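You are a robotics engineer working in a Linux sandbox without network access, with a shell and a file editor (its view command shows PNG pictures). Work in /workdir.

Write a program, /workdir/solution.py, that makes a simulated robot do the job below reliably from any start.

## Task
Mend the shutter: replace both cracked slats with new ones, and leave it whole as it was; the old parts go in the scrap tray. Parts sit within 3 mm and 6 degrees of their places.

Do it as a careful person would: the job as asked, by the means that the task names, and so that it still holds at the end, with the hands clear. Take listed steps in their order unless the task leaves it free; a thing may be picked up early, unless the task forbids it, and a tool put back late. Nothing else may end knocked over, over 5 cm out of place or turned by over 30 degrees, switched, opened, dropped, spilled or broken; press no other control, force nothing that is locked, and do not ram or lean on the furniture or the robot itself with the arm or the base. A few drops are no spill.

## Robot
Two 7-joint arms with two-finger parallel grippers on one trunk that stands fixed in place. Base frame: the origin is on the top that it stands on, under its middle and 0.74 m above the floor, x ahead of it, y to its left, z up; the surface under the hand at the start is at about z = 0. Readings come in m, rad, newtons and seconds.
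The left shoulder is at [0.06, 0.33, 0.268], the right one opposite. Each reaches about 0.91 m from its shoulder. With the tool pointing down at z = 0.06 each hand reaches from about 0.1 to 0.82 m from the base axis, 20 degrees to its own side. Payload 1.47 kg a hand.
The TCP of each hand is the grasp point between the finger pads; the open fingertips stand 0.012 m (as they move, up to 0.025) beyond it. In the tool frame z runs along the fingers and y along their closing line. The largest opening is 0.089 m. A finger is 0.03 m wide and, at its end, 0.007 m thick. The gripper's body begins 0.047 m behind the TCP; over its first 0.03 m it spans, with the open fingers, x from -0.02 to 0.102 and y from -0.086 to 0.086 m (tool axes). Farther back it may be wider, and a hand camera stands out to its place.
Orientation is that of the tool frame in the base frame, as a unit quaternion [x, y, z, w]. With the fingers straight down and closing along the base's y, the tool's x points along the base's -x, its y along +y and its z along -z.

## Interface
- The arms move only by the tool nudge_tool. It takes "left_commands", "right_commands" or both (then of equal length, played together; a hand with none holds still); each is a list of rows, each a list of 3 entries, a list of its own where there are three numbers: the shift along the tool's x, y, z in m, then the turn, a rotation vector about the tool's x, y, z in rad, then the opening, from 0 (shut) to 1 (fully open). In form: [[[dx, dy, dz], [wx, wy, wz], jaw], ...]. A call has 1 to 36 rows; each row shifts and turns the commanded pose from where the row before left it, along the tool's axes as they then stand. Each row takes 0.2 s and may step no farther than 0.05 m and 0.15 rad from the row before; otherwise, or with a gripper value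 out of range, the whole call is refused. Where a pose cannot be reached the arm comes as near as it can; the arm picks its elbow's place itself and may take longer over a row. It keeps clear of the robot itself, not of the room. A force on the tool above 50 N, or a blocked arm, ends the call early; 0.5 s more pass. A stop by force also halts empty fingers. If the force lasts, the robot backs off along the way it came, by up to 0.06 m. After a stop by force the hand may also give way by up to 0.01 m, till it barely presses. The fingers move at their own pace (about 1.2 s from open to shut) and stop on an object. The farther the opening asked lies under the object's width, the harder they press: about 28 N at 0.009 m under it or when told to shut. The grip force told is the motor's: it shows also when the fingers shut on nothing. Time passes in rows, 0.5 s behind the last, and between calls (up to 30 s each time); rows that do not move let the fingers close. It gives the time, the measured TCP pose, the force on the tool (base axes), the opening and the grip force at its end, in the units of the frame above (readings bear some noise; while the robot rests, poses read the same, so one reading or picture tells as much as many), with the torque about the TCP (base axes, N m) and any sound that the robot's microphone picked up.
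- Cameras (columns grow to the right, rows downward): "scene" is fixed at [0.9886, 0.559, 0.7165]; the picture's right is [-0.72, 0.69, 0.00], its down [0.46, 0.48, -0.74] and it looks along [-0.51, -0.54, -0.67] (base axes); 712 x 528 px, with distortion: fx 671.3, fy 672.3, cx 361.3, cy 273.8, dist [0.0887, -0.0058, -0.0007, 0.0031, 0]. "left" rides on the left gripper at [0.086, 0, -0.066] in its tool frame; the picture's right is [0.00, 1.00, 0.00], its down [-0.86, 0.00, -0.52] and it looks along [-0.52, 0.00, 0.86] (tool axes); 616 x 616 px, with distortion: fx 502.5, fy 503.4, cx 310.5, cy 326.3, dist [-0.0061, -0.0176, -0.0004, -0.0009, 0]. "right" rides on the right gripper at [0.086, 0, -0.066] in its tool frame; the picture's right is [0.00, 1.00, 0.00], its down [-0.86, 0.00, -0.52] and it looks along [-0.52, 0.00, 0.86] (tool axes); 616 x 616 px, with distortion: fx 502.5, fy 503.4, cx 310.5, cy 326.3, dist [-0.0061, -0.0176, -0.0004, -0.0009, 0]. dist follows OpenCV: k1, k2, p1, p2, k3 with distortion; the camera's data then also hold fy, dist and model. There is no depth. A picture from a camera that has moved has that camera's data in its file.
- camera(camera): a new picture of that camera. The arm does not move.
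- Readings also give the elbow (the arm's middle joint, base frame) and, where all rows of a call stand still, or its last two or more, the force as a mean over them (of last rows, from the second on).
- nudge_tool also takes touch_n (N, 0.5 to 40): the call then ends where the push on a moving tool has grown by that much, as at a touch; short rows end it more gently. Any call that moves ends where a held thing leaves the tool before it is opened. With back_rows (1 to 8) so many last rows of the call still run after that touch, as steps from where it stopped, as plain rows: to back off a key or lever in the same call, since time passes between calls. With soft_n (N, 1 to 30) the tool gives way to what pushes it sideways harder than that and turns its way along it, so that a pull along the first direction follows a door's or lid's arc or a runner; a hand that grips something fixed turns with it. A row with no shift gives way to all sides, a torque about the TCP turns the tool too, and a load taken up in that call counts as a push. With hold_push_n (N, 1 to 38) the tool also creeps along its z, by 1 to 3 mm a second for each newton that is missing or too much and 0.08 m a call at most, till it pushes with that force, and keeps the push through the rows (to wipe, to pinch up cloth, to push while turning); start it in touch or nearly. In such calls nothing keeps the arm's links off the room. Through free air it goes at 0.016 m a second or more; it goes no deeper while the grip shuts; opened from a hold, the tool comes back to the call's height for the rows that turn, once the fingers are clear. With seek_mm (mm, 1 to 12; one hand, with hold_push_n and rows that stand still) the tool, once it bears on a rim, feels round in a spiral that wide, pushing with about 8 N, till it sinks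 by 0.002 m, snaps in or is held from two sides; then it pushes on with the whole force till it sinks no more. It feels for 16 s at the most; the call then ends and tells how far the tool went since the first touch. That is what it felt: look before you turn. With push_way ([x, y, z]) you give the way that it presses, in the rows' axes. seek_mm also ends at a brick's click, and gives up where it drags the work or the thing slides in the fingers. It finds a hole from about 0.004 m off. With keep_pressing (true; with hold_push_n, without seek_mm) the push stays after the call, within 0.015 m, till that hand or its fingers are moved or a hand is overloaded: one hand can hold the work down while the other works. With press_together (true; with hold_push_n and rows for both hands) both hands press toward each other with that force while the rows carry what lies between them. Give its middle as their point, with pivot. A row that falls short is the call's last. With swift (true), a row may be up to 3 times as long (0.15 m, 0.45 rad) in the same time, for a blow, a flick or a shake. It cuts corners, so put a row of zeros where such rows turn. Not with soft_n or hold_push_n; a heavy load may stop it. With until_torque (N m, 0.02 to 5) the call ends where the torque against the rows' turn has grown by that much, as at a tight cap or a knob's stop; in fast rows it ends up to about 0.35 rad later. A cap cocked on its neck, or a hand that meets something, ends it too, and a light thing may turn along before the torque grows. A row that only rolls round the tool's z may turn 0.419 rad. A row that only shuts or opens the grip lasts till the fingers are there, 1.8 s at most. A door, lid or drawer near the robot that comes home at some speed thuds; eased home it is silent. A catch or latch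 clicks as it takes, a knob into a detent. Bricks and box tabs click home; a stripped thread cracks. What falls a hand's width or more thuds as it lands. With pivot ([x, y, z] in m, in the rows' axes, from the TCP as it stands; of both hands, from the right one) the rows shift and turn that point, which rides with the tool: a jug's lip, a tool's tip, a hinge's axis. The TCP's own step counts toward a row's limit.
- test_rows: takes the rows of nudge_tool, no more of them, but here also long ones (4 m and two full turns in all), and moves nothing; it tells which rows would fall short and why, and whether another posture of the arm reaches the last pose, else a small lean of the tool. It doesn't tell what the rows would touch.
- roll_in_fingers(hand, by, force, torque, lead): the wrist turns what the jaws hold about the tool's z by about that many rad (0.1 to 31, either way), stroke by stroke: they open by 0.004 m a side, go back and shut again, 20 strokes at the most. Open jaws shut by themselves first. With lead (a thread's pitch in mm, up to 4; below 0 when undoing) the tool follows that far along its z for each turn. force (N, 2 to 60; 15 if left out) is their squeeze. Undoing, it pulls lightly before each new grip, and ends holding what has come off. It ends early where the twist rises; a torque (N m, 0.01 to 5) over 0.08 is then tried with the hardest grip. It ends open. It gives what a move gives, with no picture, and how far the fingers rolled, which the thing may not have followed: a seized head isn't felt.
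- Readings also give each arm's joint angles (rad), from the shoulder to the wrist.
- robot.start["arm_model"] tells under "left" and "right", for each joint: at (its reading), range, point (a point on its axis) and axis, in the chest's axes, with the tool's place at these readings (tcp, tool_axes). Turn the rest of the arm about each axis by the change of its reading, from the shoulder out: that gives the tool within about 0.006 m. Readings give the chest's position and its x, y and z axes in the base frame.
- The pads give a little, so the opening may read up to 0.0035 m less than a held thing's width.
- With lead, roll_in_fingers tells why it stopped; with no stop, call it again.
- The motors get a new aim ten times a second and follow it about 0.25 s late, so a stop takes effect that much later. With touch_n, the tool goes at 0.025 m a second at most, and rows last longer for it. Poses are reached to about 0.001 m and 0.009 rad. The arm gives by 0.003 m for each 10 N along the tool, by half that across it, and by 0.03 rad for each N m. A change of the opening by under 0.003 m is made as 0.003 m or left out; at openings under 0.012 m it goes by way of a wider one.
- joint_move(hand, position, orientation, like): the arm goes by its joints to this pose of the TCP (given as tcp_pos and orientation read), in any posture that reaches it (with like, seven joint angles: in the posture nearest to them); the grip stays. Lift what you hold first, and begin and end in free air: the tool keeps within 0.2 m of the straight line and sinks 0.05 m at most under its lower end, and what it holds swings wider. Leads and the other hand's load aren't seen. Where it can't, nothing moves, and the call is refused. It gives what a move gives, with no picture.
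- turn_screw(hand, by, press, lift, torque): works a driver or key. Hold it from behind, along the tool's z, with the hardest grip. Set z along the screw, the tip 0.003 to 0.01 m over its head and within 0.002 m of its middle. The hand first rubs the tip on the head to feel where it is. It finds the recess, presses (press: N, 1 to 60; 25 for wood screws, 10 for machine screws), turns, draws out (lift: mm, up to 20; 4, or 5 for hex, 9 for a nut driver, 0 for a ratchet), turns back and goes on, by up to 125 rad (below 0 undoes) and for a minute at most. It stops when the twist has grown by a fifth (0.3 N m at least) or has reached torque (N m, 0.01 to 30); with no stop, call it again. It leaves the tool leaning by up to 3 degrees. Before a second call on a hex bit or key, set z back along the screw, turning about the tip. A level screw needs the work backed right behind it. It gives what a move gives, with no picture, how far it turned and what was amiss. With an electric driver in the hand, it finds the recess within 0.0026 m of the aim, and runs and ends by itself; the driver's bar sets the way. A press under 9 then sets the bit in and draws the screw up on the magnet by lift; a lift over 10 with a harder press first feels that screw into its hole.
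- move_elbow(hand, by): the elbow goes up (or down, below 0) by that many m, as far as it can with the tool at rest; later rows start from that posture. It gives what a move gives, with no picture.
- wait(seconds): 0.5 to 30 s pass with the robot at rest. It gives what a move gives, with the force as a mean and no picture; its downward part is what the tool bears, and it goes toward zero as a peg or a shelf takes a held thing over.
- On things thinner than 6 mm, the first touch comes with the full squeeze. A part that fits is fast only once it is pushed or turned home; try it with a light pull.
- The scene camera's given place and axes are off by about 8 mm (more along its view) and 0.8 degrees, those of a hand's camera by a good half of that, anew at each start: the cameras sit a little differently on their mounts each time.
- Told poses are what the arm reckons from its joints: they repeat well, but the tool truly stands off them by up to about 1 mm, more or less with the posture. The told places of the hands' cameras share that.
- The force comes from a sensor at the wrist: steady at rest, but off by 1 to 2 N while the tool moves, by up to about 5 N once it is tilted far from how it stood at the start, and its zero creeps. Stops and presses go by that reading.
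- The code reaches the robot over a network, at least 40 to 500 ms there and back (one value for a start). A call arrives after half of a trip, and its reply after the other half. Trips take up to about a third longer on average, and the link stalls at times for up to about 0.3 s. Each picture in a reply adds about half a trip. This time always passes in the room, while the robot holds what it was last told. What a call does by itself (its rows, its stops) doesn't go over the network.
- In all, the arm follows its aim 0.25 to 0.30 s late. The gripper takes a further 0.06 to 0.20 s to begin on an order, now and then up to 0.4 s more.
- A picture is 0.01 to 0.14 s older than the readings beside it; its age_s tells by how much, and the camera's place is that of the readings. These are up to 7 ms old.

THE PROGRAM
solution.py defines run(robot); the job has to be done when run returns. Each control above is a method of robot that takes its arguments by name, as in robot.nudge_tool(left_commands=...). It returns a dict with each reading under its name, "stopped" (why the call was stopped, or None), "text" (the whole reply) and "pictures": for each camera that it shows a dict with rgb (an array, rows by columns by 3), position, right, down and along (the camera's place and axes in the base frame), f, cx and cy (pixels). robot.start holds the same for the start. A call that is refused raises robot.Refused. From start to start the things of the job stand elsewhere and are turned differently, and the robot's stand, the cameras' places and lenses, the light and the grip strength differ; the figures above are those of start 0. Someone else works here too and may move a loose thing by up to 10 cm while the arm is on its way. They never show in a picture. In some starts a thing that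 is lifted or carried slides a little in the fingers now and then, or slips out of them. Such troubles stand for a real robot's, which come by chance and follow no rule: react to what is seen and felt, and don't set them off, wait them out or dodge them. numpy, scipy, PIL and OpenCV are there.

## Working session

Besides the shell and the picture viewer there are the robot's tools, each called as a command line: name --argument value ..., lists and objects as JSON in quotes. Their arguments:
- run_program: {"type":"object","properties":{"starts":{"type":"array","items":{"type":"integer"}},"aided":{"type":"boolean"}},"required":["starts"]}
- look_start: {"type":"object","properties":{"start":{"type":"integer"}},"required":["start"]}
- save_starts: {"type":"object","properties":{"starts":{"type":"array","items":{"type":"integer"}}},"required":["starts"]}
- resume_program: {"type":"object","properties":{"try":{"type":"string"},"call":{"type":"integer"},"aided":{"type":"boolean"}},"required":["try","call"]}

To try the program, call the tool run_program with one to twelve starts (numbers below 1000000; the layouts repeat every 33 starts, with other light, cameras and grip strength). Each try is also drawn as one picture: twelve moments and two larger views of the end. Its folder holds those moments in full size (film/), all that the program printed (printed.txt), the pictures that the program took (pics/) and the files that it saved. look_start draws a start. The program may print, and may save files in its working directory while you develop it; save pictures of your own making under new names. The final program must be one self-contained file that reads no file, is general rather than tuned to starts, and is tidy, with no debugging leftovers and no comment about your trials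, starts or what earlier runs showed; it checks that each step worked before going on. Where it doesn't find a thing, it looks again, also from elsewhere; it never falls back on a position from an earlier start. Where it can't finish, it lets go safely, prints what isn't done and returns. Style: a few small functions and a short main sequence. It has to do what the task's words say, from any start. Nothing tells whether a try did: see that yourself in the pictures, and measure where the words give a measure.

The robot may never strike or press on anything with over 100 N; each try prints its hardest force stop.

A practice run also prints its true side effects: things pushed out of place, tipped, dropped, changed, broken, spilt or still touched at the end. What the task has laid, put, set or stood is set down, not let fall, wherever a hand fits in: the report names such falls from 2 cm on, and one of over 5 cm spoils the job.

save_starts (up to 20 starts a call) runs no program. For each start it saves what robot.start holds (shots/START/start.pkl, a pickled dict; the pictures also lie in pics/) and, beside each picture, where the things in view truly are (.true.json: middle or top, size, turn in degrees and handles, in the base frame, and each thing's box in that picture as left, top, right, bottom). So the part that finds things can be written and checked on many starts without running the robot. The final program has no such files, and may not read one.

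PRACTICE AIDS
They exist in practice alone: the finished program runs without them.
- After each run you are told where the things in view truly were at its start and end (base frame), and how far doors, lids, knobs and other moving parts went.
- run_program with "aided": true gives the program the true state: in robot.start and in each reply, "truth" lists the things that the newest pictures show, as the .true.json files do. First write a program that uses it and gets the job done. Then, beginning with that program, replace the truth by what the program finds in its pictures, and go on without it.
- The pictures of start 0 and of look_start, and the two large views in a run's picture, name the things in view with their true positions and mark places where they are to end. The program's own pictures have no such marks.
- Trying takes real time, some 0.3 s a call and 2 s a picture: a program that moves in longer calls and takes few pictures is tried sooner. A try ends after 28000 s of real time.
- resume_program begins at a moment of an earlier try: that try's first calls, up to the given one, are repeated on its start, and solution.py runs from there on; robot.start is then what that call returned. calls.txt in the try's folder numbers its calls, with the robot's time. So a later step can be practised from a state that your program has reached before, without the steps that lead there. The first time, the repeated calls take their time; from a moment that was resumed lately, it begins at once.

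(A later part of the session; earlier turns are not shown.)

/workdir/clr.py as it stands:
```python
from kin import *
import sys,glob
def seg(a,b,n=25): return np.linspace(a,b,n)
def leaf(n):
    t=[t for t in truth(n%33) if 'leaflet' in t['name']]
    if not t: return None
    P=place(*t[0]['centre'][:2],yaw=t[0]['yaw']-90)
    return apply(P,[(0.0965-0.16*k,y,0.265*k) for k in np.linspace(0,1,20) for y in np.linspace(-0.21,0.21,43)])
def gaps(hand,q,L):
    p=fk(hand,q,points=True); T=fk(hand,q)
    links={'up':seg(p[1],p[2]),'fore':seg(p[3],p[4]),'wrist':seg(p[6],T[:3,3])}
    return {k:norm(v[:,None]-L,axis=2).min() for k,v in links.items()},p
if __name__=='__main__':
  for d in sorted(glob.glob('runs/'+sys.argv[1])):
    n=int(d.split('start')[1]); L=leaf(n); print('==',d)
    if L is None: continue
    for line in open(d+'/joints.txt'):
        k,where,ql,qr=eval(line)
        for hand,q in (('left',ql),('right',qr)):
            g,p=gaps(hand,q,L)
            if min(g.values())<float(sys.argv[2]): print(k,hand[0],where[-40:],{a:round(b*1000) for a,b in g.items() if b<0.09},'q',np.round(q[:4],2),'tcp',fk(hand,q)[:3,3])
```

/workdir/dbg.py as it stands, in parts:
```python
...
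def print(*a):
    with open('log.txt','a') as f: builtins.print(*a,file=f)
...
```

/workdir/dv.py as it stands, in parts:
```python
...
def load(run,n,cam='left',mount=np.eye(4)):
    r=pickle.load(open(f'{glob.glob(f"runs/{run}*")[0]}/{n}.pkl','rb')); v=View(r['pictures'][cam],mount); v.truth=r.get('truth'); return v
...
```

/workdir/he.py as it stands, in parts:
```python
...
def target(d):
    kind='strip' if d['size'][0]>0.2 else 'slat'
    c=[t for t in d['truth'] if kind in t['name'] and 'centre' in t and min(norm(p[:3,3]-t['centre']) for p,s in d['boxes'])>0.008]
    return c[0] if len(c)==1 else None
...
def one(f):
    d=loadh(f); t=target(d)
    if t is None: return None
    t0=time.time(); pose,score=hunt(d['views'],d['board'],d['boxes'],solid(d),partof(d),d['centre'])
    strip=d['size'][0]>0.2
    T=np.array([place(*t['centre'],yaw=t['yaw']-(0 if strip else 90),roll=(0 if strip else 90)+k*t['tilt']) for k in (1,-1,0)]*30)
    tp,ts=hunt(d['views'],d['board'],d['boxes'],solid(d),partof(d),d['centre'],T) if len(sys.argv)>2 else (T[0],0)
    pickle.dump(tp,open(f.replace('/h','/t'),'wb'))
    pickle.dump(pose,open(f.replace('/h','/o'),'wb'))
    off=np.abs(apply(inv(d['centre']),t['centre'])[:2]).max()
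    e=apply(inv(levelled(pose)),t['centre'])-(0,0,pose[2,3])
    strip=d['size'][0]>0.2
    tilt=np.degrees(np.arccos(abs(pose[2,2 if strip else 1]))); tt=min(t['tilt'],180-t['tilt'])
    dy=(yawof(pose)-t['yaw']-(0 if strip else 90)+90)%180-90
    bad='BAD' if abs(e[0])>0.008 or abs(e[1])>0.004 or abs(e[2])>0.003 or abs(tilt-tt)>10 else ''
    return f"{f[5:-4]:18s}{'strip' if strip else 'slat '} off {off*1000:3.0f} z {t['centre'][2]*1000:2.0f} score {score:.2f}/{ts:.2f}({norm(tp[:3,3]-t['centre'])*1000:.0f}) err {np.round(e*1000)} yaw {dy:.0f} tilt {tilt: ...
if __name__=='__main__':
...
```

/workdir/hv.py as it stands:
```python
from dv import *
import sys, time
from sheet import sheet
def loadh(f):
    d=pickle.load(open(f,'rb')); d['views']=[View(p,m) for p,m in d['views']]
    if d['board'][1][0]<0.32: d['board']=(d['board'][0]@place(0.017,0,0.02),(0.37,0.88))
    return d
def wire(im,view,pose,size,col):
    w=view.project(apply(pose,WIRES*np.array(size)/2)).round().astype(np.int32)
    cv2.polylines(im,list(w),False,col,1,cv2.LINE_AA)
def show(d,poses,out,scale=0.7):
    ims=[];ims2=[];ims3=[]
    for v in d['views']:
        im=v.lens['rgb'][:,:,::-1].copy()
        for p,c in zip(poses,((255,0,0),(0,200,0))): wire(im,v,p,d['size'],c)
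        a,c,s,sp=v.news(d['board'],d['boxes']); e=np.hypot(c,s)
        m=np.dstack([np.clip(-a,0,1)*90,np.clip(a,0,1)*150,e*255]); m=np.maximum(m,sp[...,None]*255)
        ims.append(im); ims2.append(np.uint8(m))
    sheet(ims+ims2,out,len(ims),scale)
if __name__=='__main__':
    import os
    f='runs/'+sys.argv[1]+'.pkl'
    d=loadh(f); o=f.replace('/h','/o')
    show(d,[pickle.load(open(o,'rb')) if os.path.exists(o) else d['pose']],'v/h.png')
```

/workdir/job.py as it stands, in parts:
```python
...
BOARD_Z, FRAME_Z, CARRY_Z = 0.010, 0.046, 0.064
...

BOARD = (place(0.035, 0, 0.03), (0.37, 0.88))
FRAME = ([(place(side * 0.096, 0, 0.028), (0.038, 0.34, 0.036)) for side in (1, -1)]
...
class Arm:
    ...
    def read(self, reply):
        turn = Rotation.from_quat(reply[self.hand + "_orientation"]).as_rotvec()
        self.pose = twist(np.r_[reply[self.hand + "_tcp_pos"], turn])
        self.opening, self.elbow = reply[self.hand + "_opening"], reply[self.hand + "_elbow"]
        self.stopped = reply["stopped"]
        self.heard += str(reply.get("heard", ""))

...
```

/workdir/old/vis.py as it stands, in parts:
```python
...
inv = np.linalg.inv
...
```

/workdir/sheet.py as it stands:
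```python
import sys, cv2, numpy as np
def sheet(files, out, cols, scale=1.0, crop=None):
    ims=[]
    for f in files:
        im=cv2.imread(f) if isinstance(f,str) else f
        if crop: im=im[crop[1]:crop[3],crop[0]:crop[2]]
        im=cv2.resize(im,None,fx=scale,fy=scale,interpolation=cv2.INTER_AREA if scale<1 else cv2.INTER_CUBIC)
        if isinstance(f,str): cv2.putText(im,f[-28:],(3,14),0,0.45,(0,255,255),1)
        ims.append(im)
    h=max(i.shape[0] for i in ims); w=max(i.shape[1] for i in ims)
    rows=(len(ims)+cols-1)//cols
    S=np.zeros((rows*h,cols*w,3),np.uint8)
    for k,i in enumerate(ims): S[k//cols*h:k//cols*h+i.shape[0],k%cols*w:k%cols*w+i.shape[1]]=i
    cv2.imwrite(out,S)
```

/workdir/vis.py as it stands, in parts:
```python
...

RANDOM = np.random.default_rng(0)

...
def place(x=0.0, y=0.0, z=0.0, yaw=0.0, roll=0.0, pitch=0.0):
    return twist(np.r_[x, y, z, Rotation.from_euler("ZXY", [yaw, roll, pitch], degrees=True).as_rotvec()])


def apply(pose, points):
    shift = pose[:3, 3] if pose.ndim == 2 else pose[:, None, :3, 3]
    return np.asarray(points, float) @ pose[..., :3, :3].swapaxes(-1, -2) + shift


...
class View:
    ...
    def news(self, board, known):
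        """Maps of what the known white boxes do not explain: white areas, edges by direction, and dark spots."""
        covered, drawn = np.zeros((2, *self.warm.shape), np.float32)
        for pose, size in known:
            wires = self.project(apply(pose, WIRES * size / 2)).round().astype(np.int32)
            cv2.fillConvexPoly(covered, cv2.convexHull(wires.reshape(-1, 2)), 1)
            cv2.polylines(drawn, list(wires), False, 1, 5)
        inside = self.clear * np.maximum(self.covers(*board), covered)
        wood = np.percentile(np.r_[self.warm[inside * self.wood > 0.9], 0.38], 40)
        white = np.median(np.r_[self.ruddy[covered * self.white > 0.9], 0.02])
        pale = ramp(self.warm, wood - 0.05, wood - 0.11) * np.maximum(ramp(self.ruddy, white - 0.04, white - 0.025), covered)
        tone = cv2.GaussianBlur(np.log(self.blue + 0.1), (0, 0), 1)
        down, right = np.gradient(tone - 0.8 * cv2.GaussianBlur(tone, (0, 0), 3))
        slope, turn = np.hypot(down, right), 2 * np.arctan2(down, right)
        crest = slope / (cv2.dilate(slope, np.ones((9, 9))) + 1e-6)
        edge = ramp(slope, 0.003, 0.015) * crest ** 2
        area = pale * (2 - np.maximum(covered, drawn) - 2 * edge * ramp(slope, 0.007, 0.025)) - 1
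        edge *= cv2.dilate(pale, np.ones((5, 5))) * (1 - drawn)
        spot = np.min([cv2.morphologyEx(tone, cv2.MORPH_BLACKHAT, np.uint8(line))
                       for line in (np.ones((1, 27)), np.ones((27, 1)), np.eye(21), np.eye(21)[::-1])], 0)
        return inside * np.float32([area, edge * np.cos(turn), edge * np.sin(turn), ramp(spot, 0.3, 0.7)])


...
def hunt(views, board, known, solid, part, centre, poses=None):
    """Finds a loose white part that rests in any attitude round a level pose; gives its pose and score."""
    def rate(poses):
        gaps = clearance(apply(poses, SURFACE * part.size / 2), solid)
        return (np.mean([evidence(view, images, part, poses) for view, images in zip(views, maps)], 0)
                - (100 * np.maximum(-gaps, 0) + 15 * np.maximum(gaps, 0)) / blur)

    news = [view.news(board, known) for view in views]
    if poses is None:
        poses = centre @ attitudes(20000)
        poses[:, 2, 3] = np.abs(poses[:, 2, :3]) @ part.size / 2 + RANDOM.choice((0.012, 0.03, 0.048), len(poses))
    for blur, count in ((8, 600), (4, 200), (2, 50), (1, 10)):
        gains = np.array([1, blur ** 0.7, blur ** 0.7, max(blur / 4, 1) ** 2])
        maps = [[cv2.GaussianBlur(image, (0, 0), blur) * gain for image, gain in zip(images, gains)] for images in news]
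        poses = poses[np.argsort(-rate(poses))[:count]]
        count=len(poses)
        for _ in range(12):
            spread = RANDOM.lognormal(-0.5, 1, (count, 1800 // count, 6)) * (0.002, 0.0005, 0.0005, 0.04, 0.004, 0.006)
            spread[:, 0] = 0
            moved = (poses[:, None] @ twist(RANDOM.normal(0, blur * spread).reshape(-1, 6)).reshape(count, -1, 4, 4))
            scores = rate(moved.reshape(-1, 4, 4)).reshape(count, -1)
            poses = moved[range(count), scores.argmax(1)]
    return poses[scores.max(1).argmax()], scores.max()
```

```bash
cd /workdir; ./ev '021_start[358]' 150; ./ev '021_start1[01]' 150
```

```text
== 021_start3
 DROP scrap_slat>sight_tray>go 5 of 7
 slip
 TRUE cracked slat [0.496,-0.202,0.014] yaw -91.0 tilt 180 
 # scan [0.4946 -0.2019 0.0144] ypr=[177.2 87.32 -178.31] 1.700
 # plan right 3.000 [0. 20. 22. 90. 0. -0.] 0.046
 # plan left -1.600 [0. -0. 0.1 0. -0. 0. ] 0.023
 DROP scrap_slat>sight_tray>go 5 of 9
 slip
 TRUE cracked slat [0.504,-0.144,0.05] yaw -90.0 tilt 180 
 # scan [0.497 -0.144 0.0498] ypr=[176.41 88.84 -176.45] 0.435
 # scan [0.4879 -0.3028 0.0379] ypr=[1.2 -36.63 -0.13] 0.058
 # scan [0.5118 -0.1438 0.0519] ypr=[-179.15 83.27 179.35] 0.546
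 # scan [0.497 -0.1439 0.0512] ypr=[179.71 82.92 -179.53] 0.483
 # scan [0.5103 -0.1085 0.0515] ypr=[179.04 -84.5 178.86] 0.298
 # scan [0.5017 -0.1439 0.0495] ypr=[57.95 89.88 -57.73] 0.521
 # scan [0.509 -0.1414 0.0512] ypr=[-178.35 -84.73 -178.61] 0.568
 # scan [0.4967 -0.144 0.0511] ypr=[179.5 82.35 -179.37] 0.498
 # scan [0.3187 0.1288 0.0358] ypr=[103.07 -42.87 9.71] 0.404
 TRUE shutter leaflet [0.214,0.038,0.133] yaw 87.0 tilt 0 [0.0,0.265]
 # scan [0.3202 0.1564 0.0362] ypr=[114.67 -50.63 20.11] 0.163
 # scan [0.3563 0.1894 0.0613] ypr=[151.57 -28.78 -143.67] 0.290
 # scan [0.3112 0.1624 0.0267] ypr=[-92.27 54.71 -0.79] 0.331
 # plan right 2.400 [0. 20. 22. 90. -0. -0.] 0.052
 TRUE scrap tray [0.495,-0.297,0.023] yaw 89.0 tilt 0 [0.01,0.035]
 # plan left -1.600 [0. 0. 0.1 0. 0. -0. ] 0.023
 # plan left -1.600 [0. 0. 1.5 -0. -0. 0. ] 0.040
in(-0.0 -0.8 8.2) # plan left -1.600 [0. -0. 1.5 -0. 0. -0. ] 0.040
== 021_start5
 DROP scrap_slat>sight_tray>go 6 of 7
 slip
 TRUE cracked slat [0.505,-0.168,0.014] yaw -91.0 tilt 180 
 # scan [0.5066 -0.1678 0.0137] ypr=[170.46 87.52 -171.45] 1.708
 # plan right 12
 # drag [0. 0.016 0. ]
 # TROUBLE the fingers have no room round the part
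 TRUE cracked slat [0.507,-0.154,0.013] yaw -91.0 tilt 180 
 # scan [0.5077 -0.1538 0.0137] ypr=[5.23 87.96 -6.37] 1.672
 # plan right 3.400 [0. 20. 22. 90. 0. 0.] 0.042
 # plan left -1.600 [0. -0. 0.1 -0. -0. -0. ] 0.023
 # plan left -1.600 [0. 0. 0.1 -0. 0. -0. ] 0.023
 DROP fit_slat>slot_in>line_up>go 0 of 6
 slip
 TRUE shutter slat [0.496,0.297,0.03] yaw -90.0 tilt 165 
 # scan [0.4969 0.2988 0.0253] ypr=[-179.87 55.89 179.19] 0.586
 # scan [0.497 0.2974 0.0294] ypr=[-179.97 75.69 179.26] 1.286
 # plan left 3.467 [0. 17.3 19.6 82. 0. 0. ] 0.053
 TRUE shutter leaflet [0.202,0.047,0.133] yaw 85.0 tilt 0 [0.0,0.265]
181 r t=333 fit_slat>regrasp>grip>jaws p=[0.4865,-0.0089,0.1373] f=[0.7,0.5,1.2] o=0.007 
 TRUE shutter leaflet [0.208,0.049,0.133] yaw 83.0 tilt 0 [0.0,0.265]
== 021_start8
 DROP scrap_slat>sight_tray>go 2 of 7
 slip
 TRUE cracked slat [0.495,-0.025,0.046] yaw -127.0 tilt 110 
 # scan [0.4979 -0.0222 0.0467] ypr=[-2.59 8.92 -13.47] 0.254
 # scan [0.4795 -0.0334 0.061 ] ypr=[-177.71 78.44 176.86] 0.136
 # scan [0.4957 -0.0218 0.047 ] ypr=[0.15 11.7 -13.63] 0.272
 # scan [0.505 -0.0229 0.0485] ypr=[-2.16 9.23 -14.53] 0.260
 # scan [0.4936 -0.031 0.0549] ypr=[139.6 77.39 -142.61] 0.100
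 # scan [0.4978 -0.0221 0.0468] ypr=[-2.27 8.88 -13.42] 0.254
 # scan [0.3894 0.111 0.0733] ypr=[87.28 41.32 168.98] 0.184
 # scan [0.4267 0.2264 0.1053] ypr=[-65.28 -48.38 -78.82] 0.057
 # plan right 0.218 [15. -0. -10.7 -0. 0. -0. ] 0.023
 # plan left -1.600 [0. 0. 0.1 0. -0. -0. ] 0.023
 DROP fit_slat>slot_in>line_up>go 6 of 9
 slip
 TRUE shutter slat [0.486,0.138,0.05] yaw -90.0 tilt 180 
 # scan [0.4854 0.1386 0.0493] ypr=[20.88 89.23 -21.51] 0.602
 # plan left 2.400 [0. 20. 22. 90. -0. 0.] 0.052
158 r t=367 fit_slat>regrasp>grip>jaws p=[0.4849,-0.0149,0.1409] f=[-0.6,0.6,-1.2] o=0.0067 
 DROP scrap_slat>sight_tray>go 4 of 9
 slip
 TRUE cracked slat [0.494,-0.042,0.045] yaw 115.0 tilt 55 
 # scan [0.491 -0.0442 0.062 ] ypr=[-1.25 -22.24 -18.11] 0.163
 # scan [0.4829 -0.2556 0.0435] ypr=[-2.6 -18.6 3.32] 0.066
 # scan [0.5034 -0.0409 0.0488] ypr=[-3.92 -35.76 -17.36] 0.344
 # scan [0.5023 -0.0415 0.0512] ypr=[-5.54 -36.24 -18.89] 0.201
 # scan [0.5267 -0.05 0.053 ] ypr=[10.33 15.35 -12.66] 0.117
 # scan [0.3932 -0.0036 0.0778] ypr=[84.91 42.63 -21.81] 0.234
 # scan [0.3125 0.0305 0.0271] ypr=[100.02 -53.33 8.26] 0.395
 # scan [0.3723 0.0999 0.0585] ypr=[85.69 40.93 -14.05] 0.208
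 # scan [0.3099 0.0738 0.0235] ypr=[86.7 -54.02 -1.61] 0.396
 # scan [0.4357 0.2672 0.0859] ypr=[89.67 48.11 -77.05] 0.071
 # plan left 3.387 [-0. 13.3 -7.9 24. -0. -0. ] 0.028
261 l t=652 scrap_slat>fetch>pick>go p=[0.2595,0.0391,0.129] f=[0.0,0.0,0.7] o=0.0284 STOP (left hand): the arm was blocked (hand on something outside
 TRUE shutter leaflet [0.171,-0.067,0.134] yaw 98.0 tilt 1 [0.0,0.269]
 # TROUBLE the left hand was stopped
 TRUE shutter leaflet [0.169,-0.065,0.133] yaw 99.0 tilt 0 [0.0,0.265]
 # scan [0.2693 0.178 0.0465] ypr=[149.01 -56.53 -33.97] 0.052
 # scan [0.2679 -0.0493 0.0414] ypr=[-13.06 51.96 20.67] 0.047
 # scan [0.2672 0.1455 0.0391] ypr=[16.62 -59.65 24.58] 0.046
 # scan [0.4962 -0.0545 0.0598] ypr=[5.46 16.87 -3.3 ] 0.074
 # scan [0.4996 -0.0409 0.0593] ypr=[-3.12 -34.31 -16.65] 0.183
 # scan [0.4978 -0.0133 0.0665] ypr=[-20.06 -64.47 -32.55] 0.052
 # scan [0.476 0.5644 0.0207] ypr=[102.43 11.1 1.67] 0.030
NOT DONE: the part is not to be found
== 021_start10
 # plan left -1.600 [0. 0. 0.1 0. -0. 0. ] 0.023
 DROP fit_slat>slot_in>line_up>go 3 of 9
 slip
 TRUE shutter slat [0.491,0.347,0.021] yaw 90.0 tilt 29 
 # scan [0.4982 0.3593 0.0255] ypr=[-178.1 85.33 178.26] 0.552
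 TRUE shutter leaflet [0.211,0.055,0.133] yaw 83.0 tilt 0 [0.0,0.265]
 # scan [0.4946 0.3533 0.0321] ypr=[-0.06 -36.67 0.03] 0.676
 # plan left -1.150 [0. 0. -5.3 0. 0. -0. ] 0.023
 slip
 TRUE shutter slat [0.48,0.315,0.05] yaw 91.0 tilt 0 
 # scan [0.4874 0.3148 0.0547] ypr=[1.33 -74.28 0.43] 0.553
 # scan [0.4795 0.3146 0.0562] ypr=[-176.04 72.54 176.91] 0.640
 TRUE shutter leaflet [0.214,0.055,0.133] yaw 82.0 tilt 0 [0.0,0.265]
 # scan [0.4823 0.3149 0.0547] ypr=[1.19 -74.31 0.35] 0.556
 # scan [0.4768 0.314 0.0551] ypr=[-178.86 72.55 179.71] 0.340
 # scan [0.4817 0.3149 0.0545] ypr=[-179.06 75.02 179.87] 0.570
 # scan [0.483 0.0361 0.0621] ypr=[-176.33 53.2 176.67] 0.163
 # scan [0.4835 0.231 0.0723] ypr=[-25.48 -14.25 -13.74] 0.177
 # scan [0.4808 0.3155 0.051 ] ypr=[174.04 88.08 -173.2 ] 0.472
 # scan [0.4776 0.3146 0.0549] ypr=[-178.83 73.72 179.65] 0.312
 # scan [0.4821 0.3147 0.0549] ypr=[-179.66 74.53 -179.5 ] 0.535
 # plan left 3.510 [0. 17.3 19.6 82. -0. 0. ] 0.053
169 l t=385 fit_slat>fetch>pick>close_on>grip>jaws p=[0.503,0.3118,0.0771] f=[-0.9,0.0,2.0] o=0.0 STOP (left hand): the held thing left the tool; the 
 # TROUBLE the fingers missed the part
 TRUE shutter slat [0.481,0.329,0.05] yaw 92.0 tilt 0 
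 # scan [0.4801 0.3293 0.0511] ypr=[-10.1 82.88 11.78] 0.709
 # plan left 2.400 [0. 20. 22. 90. 0. -0.] 0.052
190 r t=431 fit_slat>regrasp>grip>jaws p=[0.4837,0.0851,0.1395] f=[0.0,0.1,-0.7] o=0.0071 
 DROP scrap_slat>sight_tray>go 5 of 9
 slip
 TRUE cracked slat [0.504,0.01,0.05] yaw -90.0 tilt 180 
 # scan [0.504 0.0097 0.0543] ypr=[1.86 76.64 -1.58] 0.382
 # scan [0.508 0.0107 0.0541] ypr=[169.85 82.2 -170.03] 0.351
 # scan [0.5028 0.0105 0.0512] ypr=[-169.43 -87.4 -169.92] 0.342
 # scan [0.5033 0.0131 0.0516] ypr=[4.7 85.37 -4.03] 0.420
 # scan [0.503 0.0104 0.0508] ypr=[1.41 86.79 -0.81] 0.361
 # scan [0.5025 0.0109 0.0508] ypr=[3.07 87.3 -2.97] 0.278
 # scan [0.5053 0.0097 0.0529] ypr=[-2.47 81.88 2.79] 0.341
 # scan [0.5033 0.013 0.0514] ypr=[3.41 85.51 -2.93] 0.442
 # scan [0.5033 0.0104 0.0509] ypr=[12.17 87.99 -11.68] 0.351
 # scan [0.5202 0.0897 0.0618] ypr=[4.66 24.5 -2.36] 0.146
 # scan [0.4006 0.2777 0.0892] ypr=[-149.2 -41.35 -124.56] 0.053
 # plan right 2.971 [0. 20. 22. 90. 0. 0.] 0.052
 # TROUBLE the fingers missed the part
308 r t=740 recover>free_hands>park_helper>back p=[0.4685,0.0225,0.1109] f=[0.2,0.1,-0.2] o=0.0 STOP (right hand): the held thing left the tool; the c
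 TRUE cracked slat [0.506,-0.007,0.05] yaw -90.0 tilt 180 
 # scan [0.503 -0.0081 0.0497] ypr=[38.03 89.97 -37.62] 1.051
 # plan right 2.400 [0. 20. 22. 90. 0. -0.] 0.052
 # plan left -1.600 [0. 0. 0.1 -0. -0. -0. ] 0.023
 # plan left -1.600 [0. -0. 1.5 0. -0. 0. ] 0.040
376 l t=870 fit_strip>press p=[0.3975,0.1599,0.0835] f=[-1.9,0.5,3.2] o=0.0 snap STOP (left hand): the force on the tool passed its limit at 50 N (the
 # plan left -1.600 [0. -0. 1.5 0. 0. -0. ] 0.040
== 021_start11
 # plan left -1.200 [-10. 0. 0.1 0. -0. 0. ] 0.023
 DROP fit_slat>slot_in>line_up>go 6 of 9
 slip
 TRUE shutter slat [0.506,0.031,0.05] yaw -136.0 tilt 180 
 # scan [0.5068 0.0311 0.049 ] ypr=[128.33 -88.01 174.26] 0.780
 # plan left 2.400 [0. 20. 22. 90. -0. 0.] 0.052
 99 r t=175 fit_slat>regrasp>grip>jaws p=[0.4568,-0.0935,0.1395] f=[0.6,0.0,0.0] o=0.0071 
 DROP scrap_slat>sight_tray>go 7 of 9
 slip
 TRUE cracked slat [0.298,-0.187,0.014] yaw -135.0 tilt 180 
 # scan [0.2991 -0.1874 0.0152] ypr=[67.41 89.25 -111.42] 1.382
 # plan right 12
 # drag [0. 0.02 0. ]
 # TROUBLE the fingers have no room round the part
 TRUE cracked slat [0.311,-0.175,0.013] yaw -135.0 tilt 180 
 # scan [0.3119 -0.1753 0.0148] ypr=[136.03 -84.55 -179.44] 1.491
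 # plan right 3.400 [0. 20. 22. 90. 0. 0.] 0.042
174 r t=324 scrap_slat>pick>close_on>grip>jaws p=[0.2912,-0.1476,0.0411] f=[-0.5,0.0,1.6] o=0.0 STOP (right hand): the held thing left the tool; the c
 # TROUBLE the fingers missed the part
176 l t=326 recover>free_hands>let_go>back p=[0.6187,0.1031,0.2788] f=[0.2,0.2,0.1] o=0.0888 STOP (right hand): the held thing left the tool; the comm
 TRUE cracked slat [0.304,-0.183,0.014] yaw -133.0 tilt 180 
 # scan [0.3051 -0.1835 0.0178] ypr=[-40. 78.78 -3.37] 1.451
 # plan right 12
 # drag [-0.03 0.016 0. ]
 # TROUBLE the fingers have no room round the part
 TRUE cracked slat [0.295,-0.151,0.013] yaw -134.0 tilt 180 
 # scan [0.2956 -0.153 0.0171] ypr=[-39.73 80.8 -3.9 ] 1.509
 # drag [-0.03 0. 0. ]
 # TROUBLE the fingers have no room round the part
 TRUE cracked slat [0.277,-0.132,0.013] yaw -133.0 tilt 180 
 # scan [0.2771 -0.1337 0.0176] ypr=[142.73 -80.21 -173.7 ] 1.469
 # plan right 4.436 [0. 17.3 24.4 98. 0. -0. ] 0.047
 TRUE scrap tray [0.246,-0.242,0.023] yaw 44.0 tilt 0 [0.01,0.035]
in(0.4 0.4 7.8) # plan left 0.753 [0. -2.9 -0.3 -8. 0. -0. ] 0.042
 # TROUBLE the fingers met something
 TRUE cover strip [0.393,0.046,0.063] yaw 45.0 tilt 1 
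 # scan [0.5669 -0.1271 0.016 ] ypr=[44.98 0.28 0.41] 2.507
 # plan left 0.496 [0. -2.9 -0.3 -8. 0. -0. ] 0.042
 # TROUBLE the fingers missed the part
 # scan [0.5669 -0.1271 0.0159] ypr=[45.25 -0.33 0.39] 2.525
 # plan left 0.614 [0. -2.9 -0.3 -8. 0. -0. ] 0.042
```

```bash
cd /workdir && ./ev '021_start17' 130 | awk '!(/# scan/ && $NF<0.2)' | head -90; python clr.py '021_*' 0.062 | cut -c1-150 | head -40
```

```text
== 021_start17
 # plan left -1.600 [0. 0. 0.1 -0. -0. 0. ] 0.023
 DROP fit_slat>slot_in>line_up>go 4 of 9
 slip
 TRUE shutter slat [0.552,0.145,0.05] yaw -136.0 tilt 180 
 # scan [0.552 0.1445 0.05 ] ypr=[-37.12 87.91 -9.56] 0.598
 # scan [0.5493 0.1417 0.0521] ypr=[-66.64 86. 20.76] 0.323
 # scan [0.5527 0.1447 0.0494] ypr=[137.13 76.11 176.55] 0.663
 # plan left 12
 # drag [0. -0.008 0. ]
 # TROUBLE the fingers have no room round the part
 TRUE shutter slat [0.547,0.141,0.049] yaw -136.0 tilt 180 
 # scan [0.5495 0.1409 0.0432] ypr=[-45.03 -51.85 2.33] 0.467
 # scan [0.5507 0.1427 0.0555] ypr=[-45.37 -54.43 0.97] 0.291
 # scan [0.5494 0.141 0.0439] ypr=[-44.55 -53.25 2.48] 0.429
 # scan [0.5501 0.1422 0.0425] ypr=[-46.43 -61.25 -0.23] 0.492
 # scan [0.5493 0.1412 0.044 ] ypr=[136.18 53.35 176.54] 0.418
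 # scan [0.5484 0.1414 0.0531] ypr=[135.34 -76.79 -179.64] 0.422
 # scan [0.5461 0.141 0.0547] ypr=[140.48 -76.47 -173.95] 0.286
 # scan [0.5502 0.143 0.0433] ypr=[-45.81 -64.38 -0.27] 0.396
 # plan left 12
 # drag [0.03 -0.04 0. ]
 # TROUBLE the fingers have no room round the part
 # scan [0.5478 0.14 0.0411] ypr=[133.97 49. -179.99] 0.531
 # scan [0.5449 0.1359 0.0513] ypr=[130.08 80.79 -176.12] 0.324
 # scan [0.5466 0.1375 0.0518] ypr=[132.45 80.45 -178.35] 0.441
 # scan [0.5485 0.1416 0.042 ] ypr=[133.86 58.55 -179.8 ] 0.489
 # scan [0.5479 0.1401 0.041 ] ypr=[134. 48.07 -179.95] 0.508
 # scan [0.5478 0.1409 0.0533] ypr=[-45.21 75.86 -0.49] 0.329
 # scan [0.557 0.1325 0.0624] ypr=[-70.18 74.18 22.06] 0.264
 # scan [0.5487 0.1363 0.055 ] ypr=[-45.38 76.13 -0.37] 0.487
 # plan left 12
 # drag [-0.06 -0.04 0. ]
 # TROUBLE the fingers have no room round the part
 TRUE shutter slat [0.54,0.138,0.05] yaw -136.0 tilt 180 
 # scan [0.5441 0.1347 0.0516] ypr=[133.33 81.79 -179.22] 0.728
 # drag [0. -0.008 0. ]
 # TROUBLE the fingers have no room round the part
 TRUE shutter slat [0.536,0.133,0.049] yaw -136.0 tilt 180 
 # scan [0.5433 0.1256 0.0499] ypr=[-46.64 88.04 0.52] 0.673
 # plan left 2.400 [-0. 20. 22. 90. 0. -0.] 0.052
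276 r t=652 fit_slat>regrasp>grip>jaws p=[0.457,-0.0325,0.1387] f=[0.8,0.2,-0.1] o=0.0072 
 DROP fit_slat>slot_in>line_up>go 0 of 5
 slip
 TRUE shutter slat [0.53,0.126,0.05] yaw -141.0 tilt 180 
 # scan [0.5309 0.1258 0.0491] ypr=[165.89 -89.9 -143.1 ] 0.497
 # scan [0.5315 0.1252 0.0497] ypr=[132.4 86.58 176.38] 0.284
 # scan [0.5315 0.1245 0.0501] ypr=[133.46 81.91 175.41] 0.535
 # scan [0.5317 0.1249 0.0492] ypr=[-19.62 62.76 -30.9 ] 0.488
 # scan [0.5356 0.1195 0.0494] ypr=[0.3 89.65 -51.51] 0.524
 # scan [0.5306 0.1258 0.0492] ypr=[-83.67 -89.82 -32.55] 0.566
 # scan [0.7822 0.3096 0.0693] ypr=[56.52 41.46 -116.32] 0.262
 # scan [0.8173 0.297 0.0655] ypr=[-135.85 -45.58 -82.55] 0.252
 # plan left 2.400 [0. 20. 22. 90. -0. -0.] 0.052
367 r t=899 fit_slat>regrasp>grip>jaws p=[0.4584,-0.0221,0.1389] f=[0.2,0.4,0.9] o=0.0072 
 DROP fit_slat>slot_in>line_up>go 0 of 5
 slip
 TRUE shutter slat [0.532,0.129,0.05] yaw -138.0 tilt 180 
 # scan [0.533 0.1275 0.0493] ypr=[-42.31 89.12 -6.02] 0.531
 # scan [0.5337 0.1274 0.0501] ypr=[125.78 83.69 -174.88] 0.279
 # scan [0.5345 0.1253 0.0514] ypr=[-48.31 -80.21 0.06] 0.558
 # scan [0.5328 0.1277 0.0493] ypr=[-29.96 89.47 -18.26] 0.611
 # scan [0.5358 0.1241 0.0493] ypr=[-19.73 89.65 -28.46] 0.565
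 # scan [0.5326 0.1272 0.049 ] ypr=[65.38 -89.89 113.64] 0.525
 # plan left 2.400 [-0. 20. 22. 90. -0. 0.] 0.052
450 r t=1125 fit_slat>regrasp>grip>jaws p=[0.4585,-0.0278,0.141] f=[1.1,0.1,-0.3] o=0.0068 
 DROP fit_slat>slot_in>line_up>go 2 of 5
 slip
 TRUE shutter slat [0.491,0.092,0.05] yaw -139.0 tilt 180 
 # scan [0.4912 0.0911 0.0521] ypr=[-56.29 83.04 7.31] 0.414
 # scan [0.4919 0.0907 0.0521] ypr=[-51.71 82.58 2.6 ] 0.267
 # scan [0.4911 0.0909 0.055 ] ypr=[-58.26 73.83 10.23] 0.337
 # scan [0.4917 0.0913 0.0498] ypr=[-54.92 88.88 5.12] 0.398
 # scan [0.4911 0.0907 0.0544] ypr=[-58.74 73.72 10.8 ] 0.389
 # scan [0.492 0.0904 0.0498] ypr=[-63.51 89.41 14.3 ] 0.461
 # plan left 2.400 [0. 20. 22. 90. 0. 0.] 0.052
534 r t=1353 fit_slat>regrasp>grip>jaws p=[0.4585,-0.0243,0.1386] f=[0.9,0.1,-0.1] o=0.0068 
 DROP scrap_slat>sight_tray>go 0 of 9
 slip
 TRUE cracked slat [0.47,0.062,0.05] yaw -133.0 tilt 180 
 # scan [0.4713 0.0611 0.0489] ypr=[-1.24 89.71 -42.01] 0.941
 # plan left 2.400 [0. 20. 22. 90. 0. -0.] 0.052
596 r t=1461 scrap_slat>regrasp>grip>jaws p=[0.4602,-0.0256,0.1415] f=[1.0,-0.1,0.4] o=0.0072 
in(-0.0 -0.4 8.2) # plan left -1.600 [0. 0. 1.5 -0. -0. 0. ] 0.040
in(0.2 -0.1 8.0) 
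== runs/021_start10
== runs/021_start11
== runs/021_start17
== runs/021_start3
== runs/021_start5
== runs/021_start8
261 l scrap_slat>fetch_upright>fetch>pick>go {'fore': 89, 'wrist': 17} q [ 0.01 -1.01  1.37  2.77] tcp [0.26  0.039 0.129]
262 l recover>free_hands>let_go>jaws {'fore': 88, 'wrist': 16} q [ 0.01 -1.01  1.37  2.78] tcp [0.26  0.04  0.128]
263 l recover>free_hands>let_go>back {'wrist': 18} q [ 0.1  -1.09  1.26  2.77] tcp [0.245 0.041 0.153]
264 l recover>free_hands>let_go>rise {'wrist': 18} q [ 0.1  -1.09  1.26  2.77] tcp [0.245 0.04  0.154]
```

```bash
cd /workdir && grep -B1 "# scan" runs/021_start8/log.txt | grep -A1 PIC | grep -B1 "0.395\|0.234" | cut -c1-100; grep -B3 "# scan.*0.262" runs/021_start17/log.txt | grep PIC | cut -c1-60; cat > t11.py <<'E'
from hv import *
ims=[]
for f in sys.argv[1:]:
    d=loadh('runs/'+f+'.pkl')
    row=[]
    for v in d['views'][:3]:
        im=v.lens['rgb'][:,:,::-1].copy(); wire(im,v,d['pose'],d['size'],(255,0,0))
        a,c,s,sp=v.news(d['board'],d['boxes']); im[a>0.5]=(0,255,0); ims.append(im)
sheet(ims,'v/h.png',3,0.6)
E
ls runs/021_start8/h*.pkl | tr '\n' ' '
```

```text
236 PIC left recover>search>scan>look_at>look
    # scan [ 0.3932 -0.0036  0.0778] ypr=[ 84.91  42.63 -21.81] 0.234
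--
242 PIC left recover>search>scan>look_at>look
    # scan [0.3125 0.0305 0.0271] ypr=[100.02 -53.33   8.26] 0.395
346 PIC left recover>search>scan>look_at>look
348 PIC left recover>search>scan>look_at>look
runs/021_start8/h070.pkl runs/021_start8/h076.pkl runs/021_start8/h082.pkl runs/021_start8/h088.pkl runs/021_start8/h094.pkl runs/021_start8/h100.pkl runs/021_start8/h106.pkl runs/021_start8/h112.pkl runs/021_start8/h146.pkl runs/021_start8/h206.pkl runs/021_start8/h212.pkl runs/021_start8/h218.pkl runs/021_start8/h224.pkl runs/021_start8/h230.pkl runs/021_start8/h236.pkl runs/021_start8/h242.pkl runs/021_start8/h248.pkl runs/021_start8/h254.pkl runs/021_start8/h260.pkl runs/021_start8/h270.pkl runs/021_start8/h276.pkl runs/021_start8/h282.pkl runs/021_start8/h288.pkl runs/021_start8/h294.pkl runs/021_start8/h300.pkl runs/021_start8/h306.pkl 
```

```bash
cd /workdir && python t11.py 021_start8/h236 021_start8/h242 021_start17/h348
```

```text
(no output)
```

View /workdir/v/h.png

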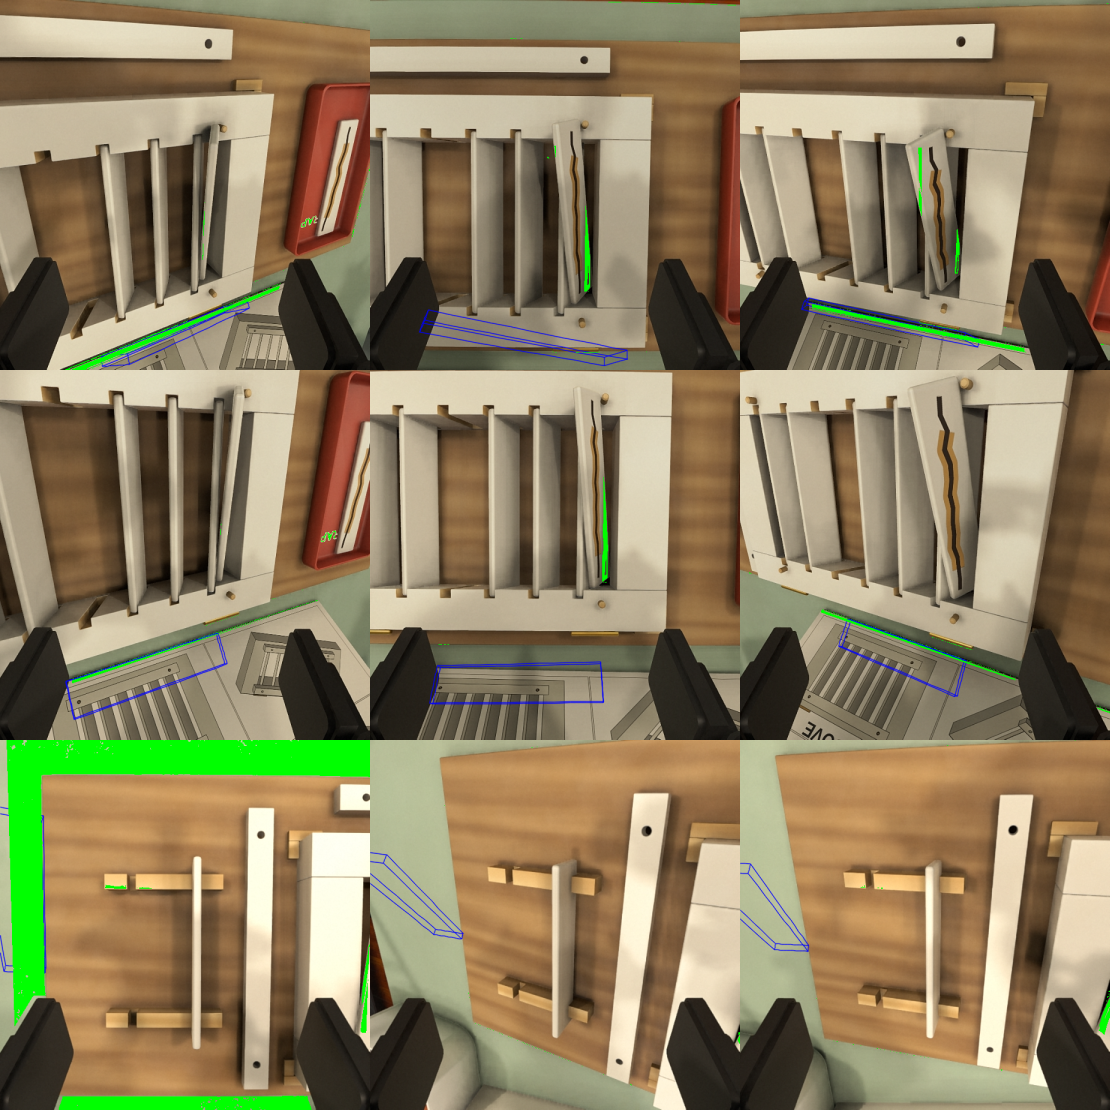

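```bash
cd /workdir && python - <<'E'
s=open('vis.py').read()
s=s.replace("self.ruddy[covered * self.white > 0.9], 0.02])","self.ruddy[(covered * self.white > 0.9) & (self.blue < 0.7)], 0.02])")
s=s.replace('''            scores = rate(moved.reshape(-1, 4, 4)).reshape(count, -1)
            poses = moved[range(count), scores.argmax(1)]
    return poses[scores.max(1).argmax()], scores.max()
''','''            scores = rate(moved.reshape(-1, 4, 4)).reshape(count, -1) - GRAVITY / blur * moved[..., 2, 3]
            poses = moved[range(count), scores.argmax(1)]
    scores = rate(poses)
    return poses[scores.argmax()], scores.max()
''')
s=s.replace("RANDOM = np","import os; GRAVITY = float(os.environ.get('G', 30))\nRANDOM = np")
open('vis.py','w').write(s)
s=open('job.py').read()
s=s.replace("BOARD = (place(0.035, 0, 0.03), (0.37, 0.88))","BOARD = (place(0.05, 0, BOARD_Z), (0.376, 0.84))")
open('job.py','w').write(s)
s=open('hv.py').read()
s=s.replace("    return d\ndef wire","""    if abs(d['board'][1][0]-0.37)<1e-6: d['board']=(d['board'][0]@place(0.015,0,-0.02),(0.376,0.84))
    return d
def wire""")
open('hv.py','w').write(s)
s=open('he.py').read()
s=s.replace("""    bad='BAD'""","""    if not strip: dy=0
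    bad='BAD'""").replace("abs(e[0])>0.008","abs(e[0])>0.012").replace(" {time.time()-t0:.0f}s","").replace("/{ts:.2f}({norm(tp[:3,3]-t['centre'])*1000:.0f})","")
open('he.py','w').write(s)
E
cat > sel.py <<'E'
from hv import *
import he
for f in sorted(glob.glob('runs/'+sys.argv[1]+'/h*.pkl')):
    d=pickle.load(open(f,'rb')); t=he.target(d)
    if t: print(f[5:-4], round(1000*np.abs(apply(inv(d['centre']),t['centre'])[:2]).max()), t['centre'][2], t['tilt'], end=' | ')
E
python sel.py '021_*'
```

```text
021_start10/h088 55 0.021 29 | 021_start10/h094 12 0.021 29 | 021_start10/h110 7 0.05 0 | 021_start10/h116 127 0.05 0 | 021_start10/h122 0 0.05 0 | 021_start10/h128 113 0.05 0 | 021_start10/h134 3 0.05 0 | 021_start10/h140 405 0.05 0 | 021_start10/h147 235 0.05 0 | 021_start10/h153 55 0.05 0 | 021_start10/h159 125 0.05 0 | 021_start10/h165 2 0.05 0 | 021_start10/h178 14 0.05 0 | 021_start10/h236 25 0.05 180 | 021_start10/h242 145 0.05 180 | 021_start10/h248 4 0.05 180 | 021_start10/h254 95 0.05 180 | 021_start10/h260 3 0.05 180 | 021_start10/h266 100 0.05 180 | 021_start10/h272 1 0.05 180 | 021_start10/h278 70 0.05 180 | 021_start10/h284 3 0.05 180 | 021_start10/h291 250 0.05 180 | 021_start10/h297 430 0.05 180 | 021_start10/h317 18 0.05 180 | 021_start11/h087 38 0.05 180 | 021_start11/h147 24 0.014 180 | 021_start11/h166 17 0.014 180 | 021_start11/h186 10 0.014 180 | 021_start11/h205 30 0.014 180 | 021_start11/h224 29 0.014 180 | 021_start11/h310 0 0.017 0 | 021_start11/h323 1 0.017 0 | 021_start17/h086 34 0.05 180 | 021_start17/h092 154 0.05 180 | 021_start17/h099 4 0.05 180 | 021_start17/h113 7 0.05 180 | 021_start17/h119 113 0.05 180 | 021_start17/h125 4 0.05 180 | 021_start17/h131 127 0.05 180 | 021_start17/h137 3 0.05 180 | 021_start17/h143 375 0.05 180 | 021_start17/h149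 205 0.05 180 | 021_start17/h155 25 0.05 180 | 021_start17/h161 155 0.05 180 | 021_start17/h167 1 0.05 180 | 021_start17/h181 4 0.05 180 | 021_start17/h187 116 0.05 180 | 021_start17/h193 3 0.05 180 | 021_start17/h199 124 0.05 180 | 021_start17/h205 4 0.05 180 | 021_start17/h211 373 0.05 180 | 021_start17/h217 203 0.05 180 | 021_start17/h223 23 0.05 180 | 021_start17/h229 157 0.05 180 | 021_start17/h235 12 0.05 180 | 021_start17/h250 7 0.05 180 | 021_start17/h264 7 0.05 180 | 021_start17/h300 25 0.05 180 | 021_start17/h306 145 0.05 180 | 021_start17/h312 2 0.05 180 | 021_start17/h318 95 0.05 180 | 021_start17/h324 2 0.05 180 | 021_start17/h330 353 0.05 180 | 021_start17/h336 183 0.05 180 | 021_start17/h342 22 0.05 180 | 021_start17/h348 177 0.05 180 | 021_start17/h355 299 0.05 180 | 021_start17/h391 28 0.05 180 | 021_start17/h397 148 0.05 180 | 021_start17/h403 2 0.05 180 | 021_start17/h409 92 0.05 180 | 021_start17/h415 1 0.05 180 | 021_start17/h421 356 0.05 180 | 021_start17/h427 186 0.05 180 | 021_start17/h433 22 0.05 180 | 021_start17/h439 174 0.05 180 | 021_start17/h474 19 0.05 180 | 021_start17/h480 139 0.05 180 | 021_start17/h486 2 0.05 180 | 021_start17/h492 101 0.05 180 | 021_start17/h498 1 0.05 180 | 021_start17/h504 301 0.05 180 | 021_start17/h510 131 0.05 180 | 021_start17/h516 49 0.05 180 | 021_start17/h523 229 0.05 180 | 021_start17/h584 35 0.05 180 | 021_start3/h071 22 0.014 180 | 021_start3/h128 25 0.05 180 | 021_start3/h134 145 0.05 180 | 021_start3/h140 95 0.05 180 | 021_start3/h146 8 0.05 180 | 021_start3/h153 97 0.05 180 | 021_start3/h159 35 0.05 180 | 021_start3/h165 73 0.05 180 | 021_start3/h171 5 0.05 180 | 021_start3/h177 253 0.05 180 | 021_start3/h183 292 0.05 180 | 021_start3/h189 433 0.05 180 | 021_start3/h195 346 0.05 180 | 021_start5/h070 22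 0.014 180 | 021_start5/h089 14 0.014 180 | 021_start5/h163 65 0.03 165 | 021_start5/h169 2 0.03 165 | 021_start8/h070 53 0.046 110 | 021_start8/h076 173 0.046 110 | 021_start8/h082 67 0.046 110 | 021_start8/h088 3 0.046 110 | 021_start8/h094 164 0.046 110 | 021_start8/h100 11 0.046 110 | 021_start8/h106 186 0.046 110 | 021_start8/h112 366 0.046 110 | 021_start8/h146 46 0.05 180 | 021_start8/h206 44 0.045 55 | 021_start8/h212 164 0.045 55 | 021_start8/h218 76 0.045 55 | 021_start8/h224 9 0.045 55 | 021_start8/h230 148 0.045 55 | 021_start8/h236 22 0.045 55 | 021_start8/h242 108 0.045 55 | 021_start8/h248 202 0.045 55 | 021_start8/h254 152 0.045 55 | 021_start8/h260 382 0.045 55 | 021_start8/h270 188 0.045 55 | 021_start8/h276 184 0.045 55 | 021_start8/h282 229 0.045 55 | 021_start8/h288 148 0.045 55 | 021_start8/h294 22 0.045 55 | 021_start8/h300 202 0.045 55 | 021_start8/h306 382 0.045 55 | 
```

```bash
cd /workdir && export OMP_NUM_THREADS=1; cat > set1 <<'E'
021_start10/h(088|094|110|122|134|178|236|248|260)|021_start11/h(087|186|224)|021_start17/h(086|099|113|125|155|181|223|250|300|474|486|516)|021_start3/h(128|146|159)|021_start5/h163|021_start8/h(070|088|146|206|218|224|236)|020_start1/h(087|112)|020_start7/h(156|171)|016_start12/h174
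E
for G in 0 30; do G=$G python he.py "$(cat set1)" > g$G.txt; done; paste <(cut -c5-95 g0.txt | sed 's/slat  //; s/yaw 0 //' | awk '{printf "%-85s\n",$0}') <(sed 's/.*score//; s/yaw 0 //' g30.txt)
```

```text
Still running in the background as job /tmp/bash_jobs.1000/619524e7a9b5 (pid 5762).
```

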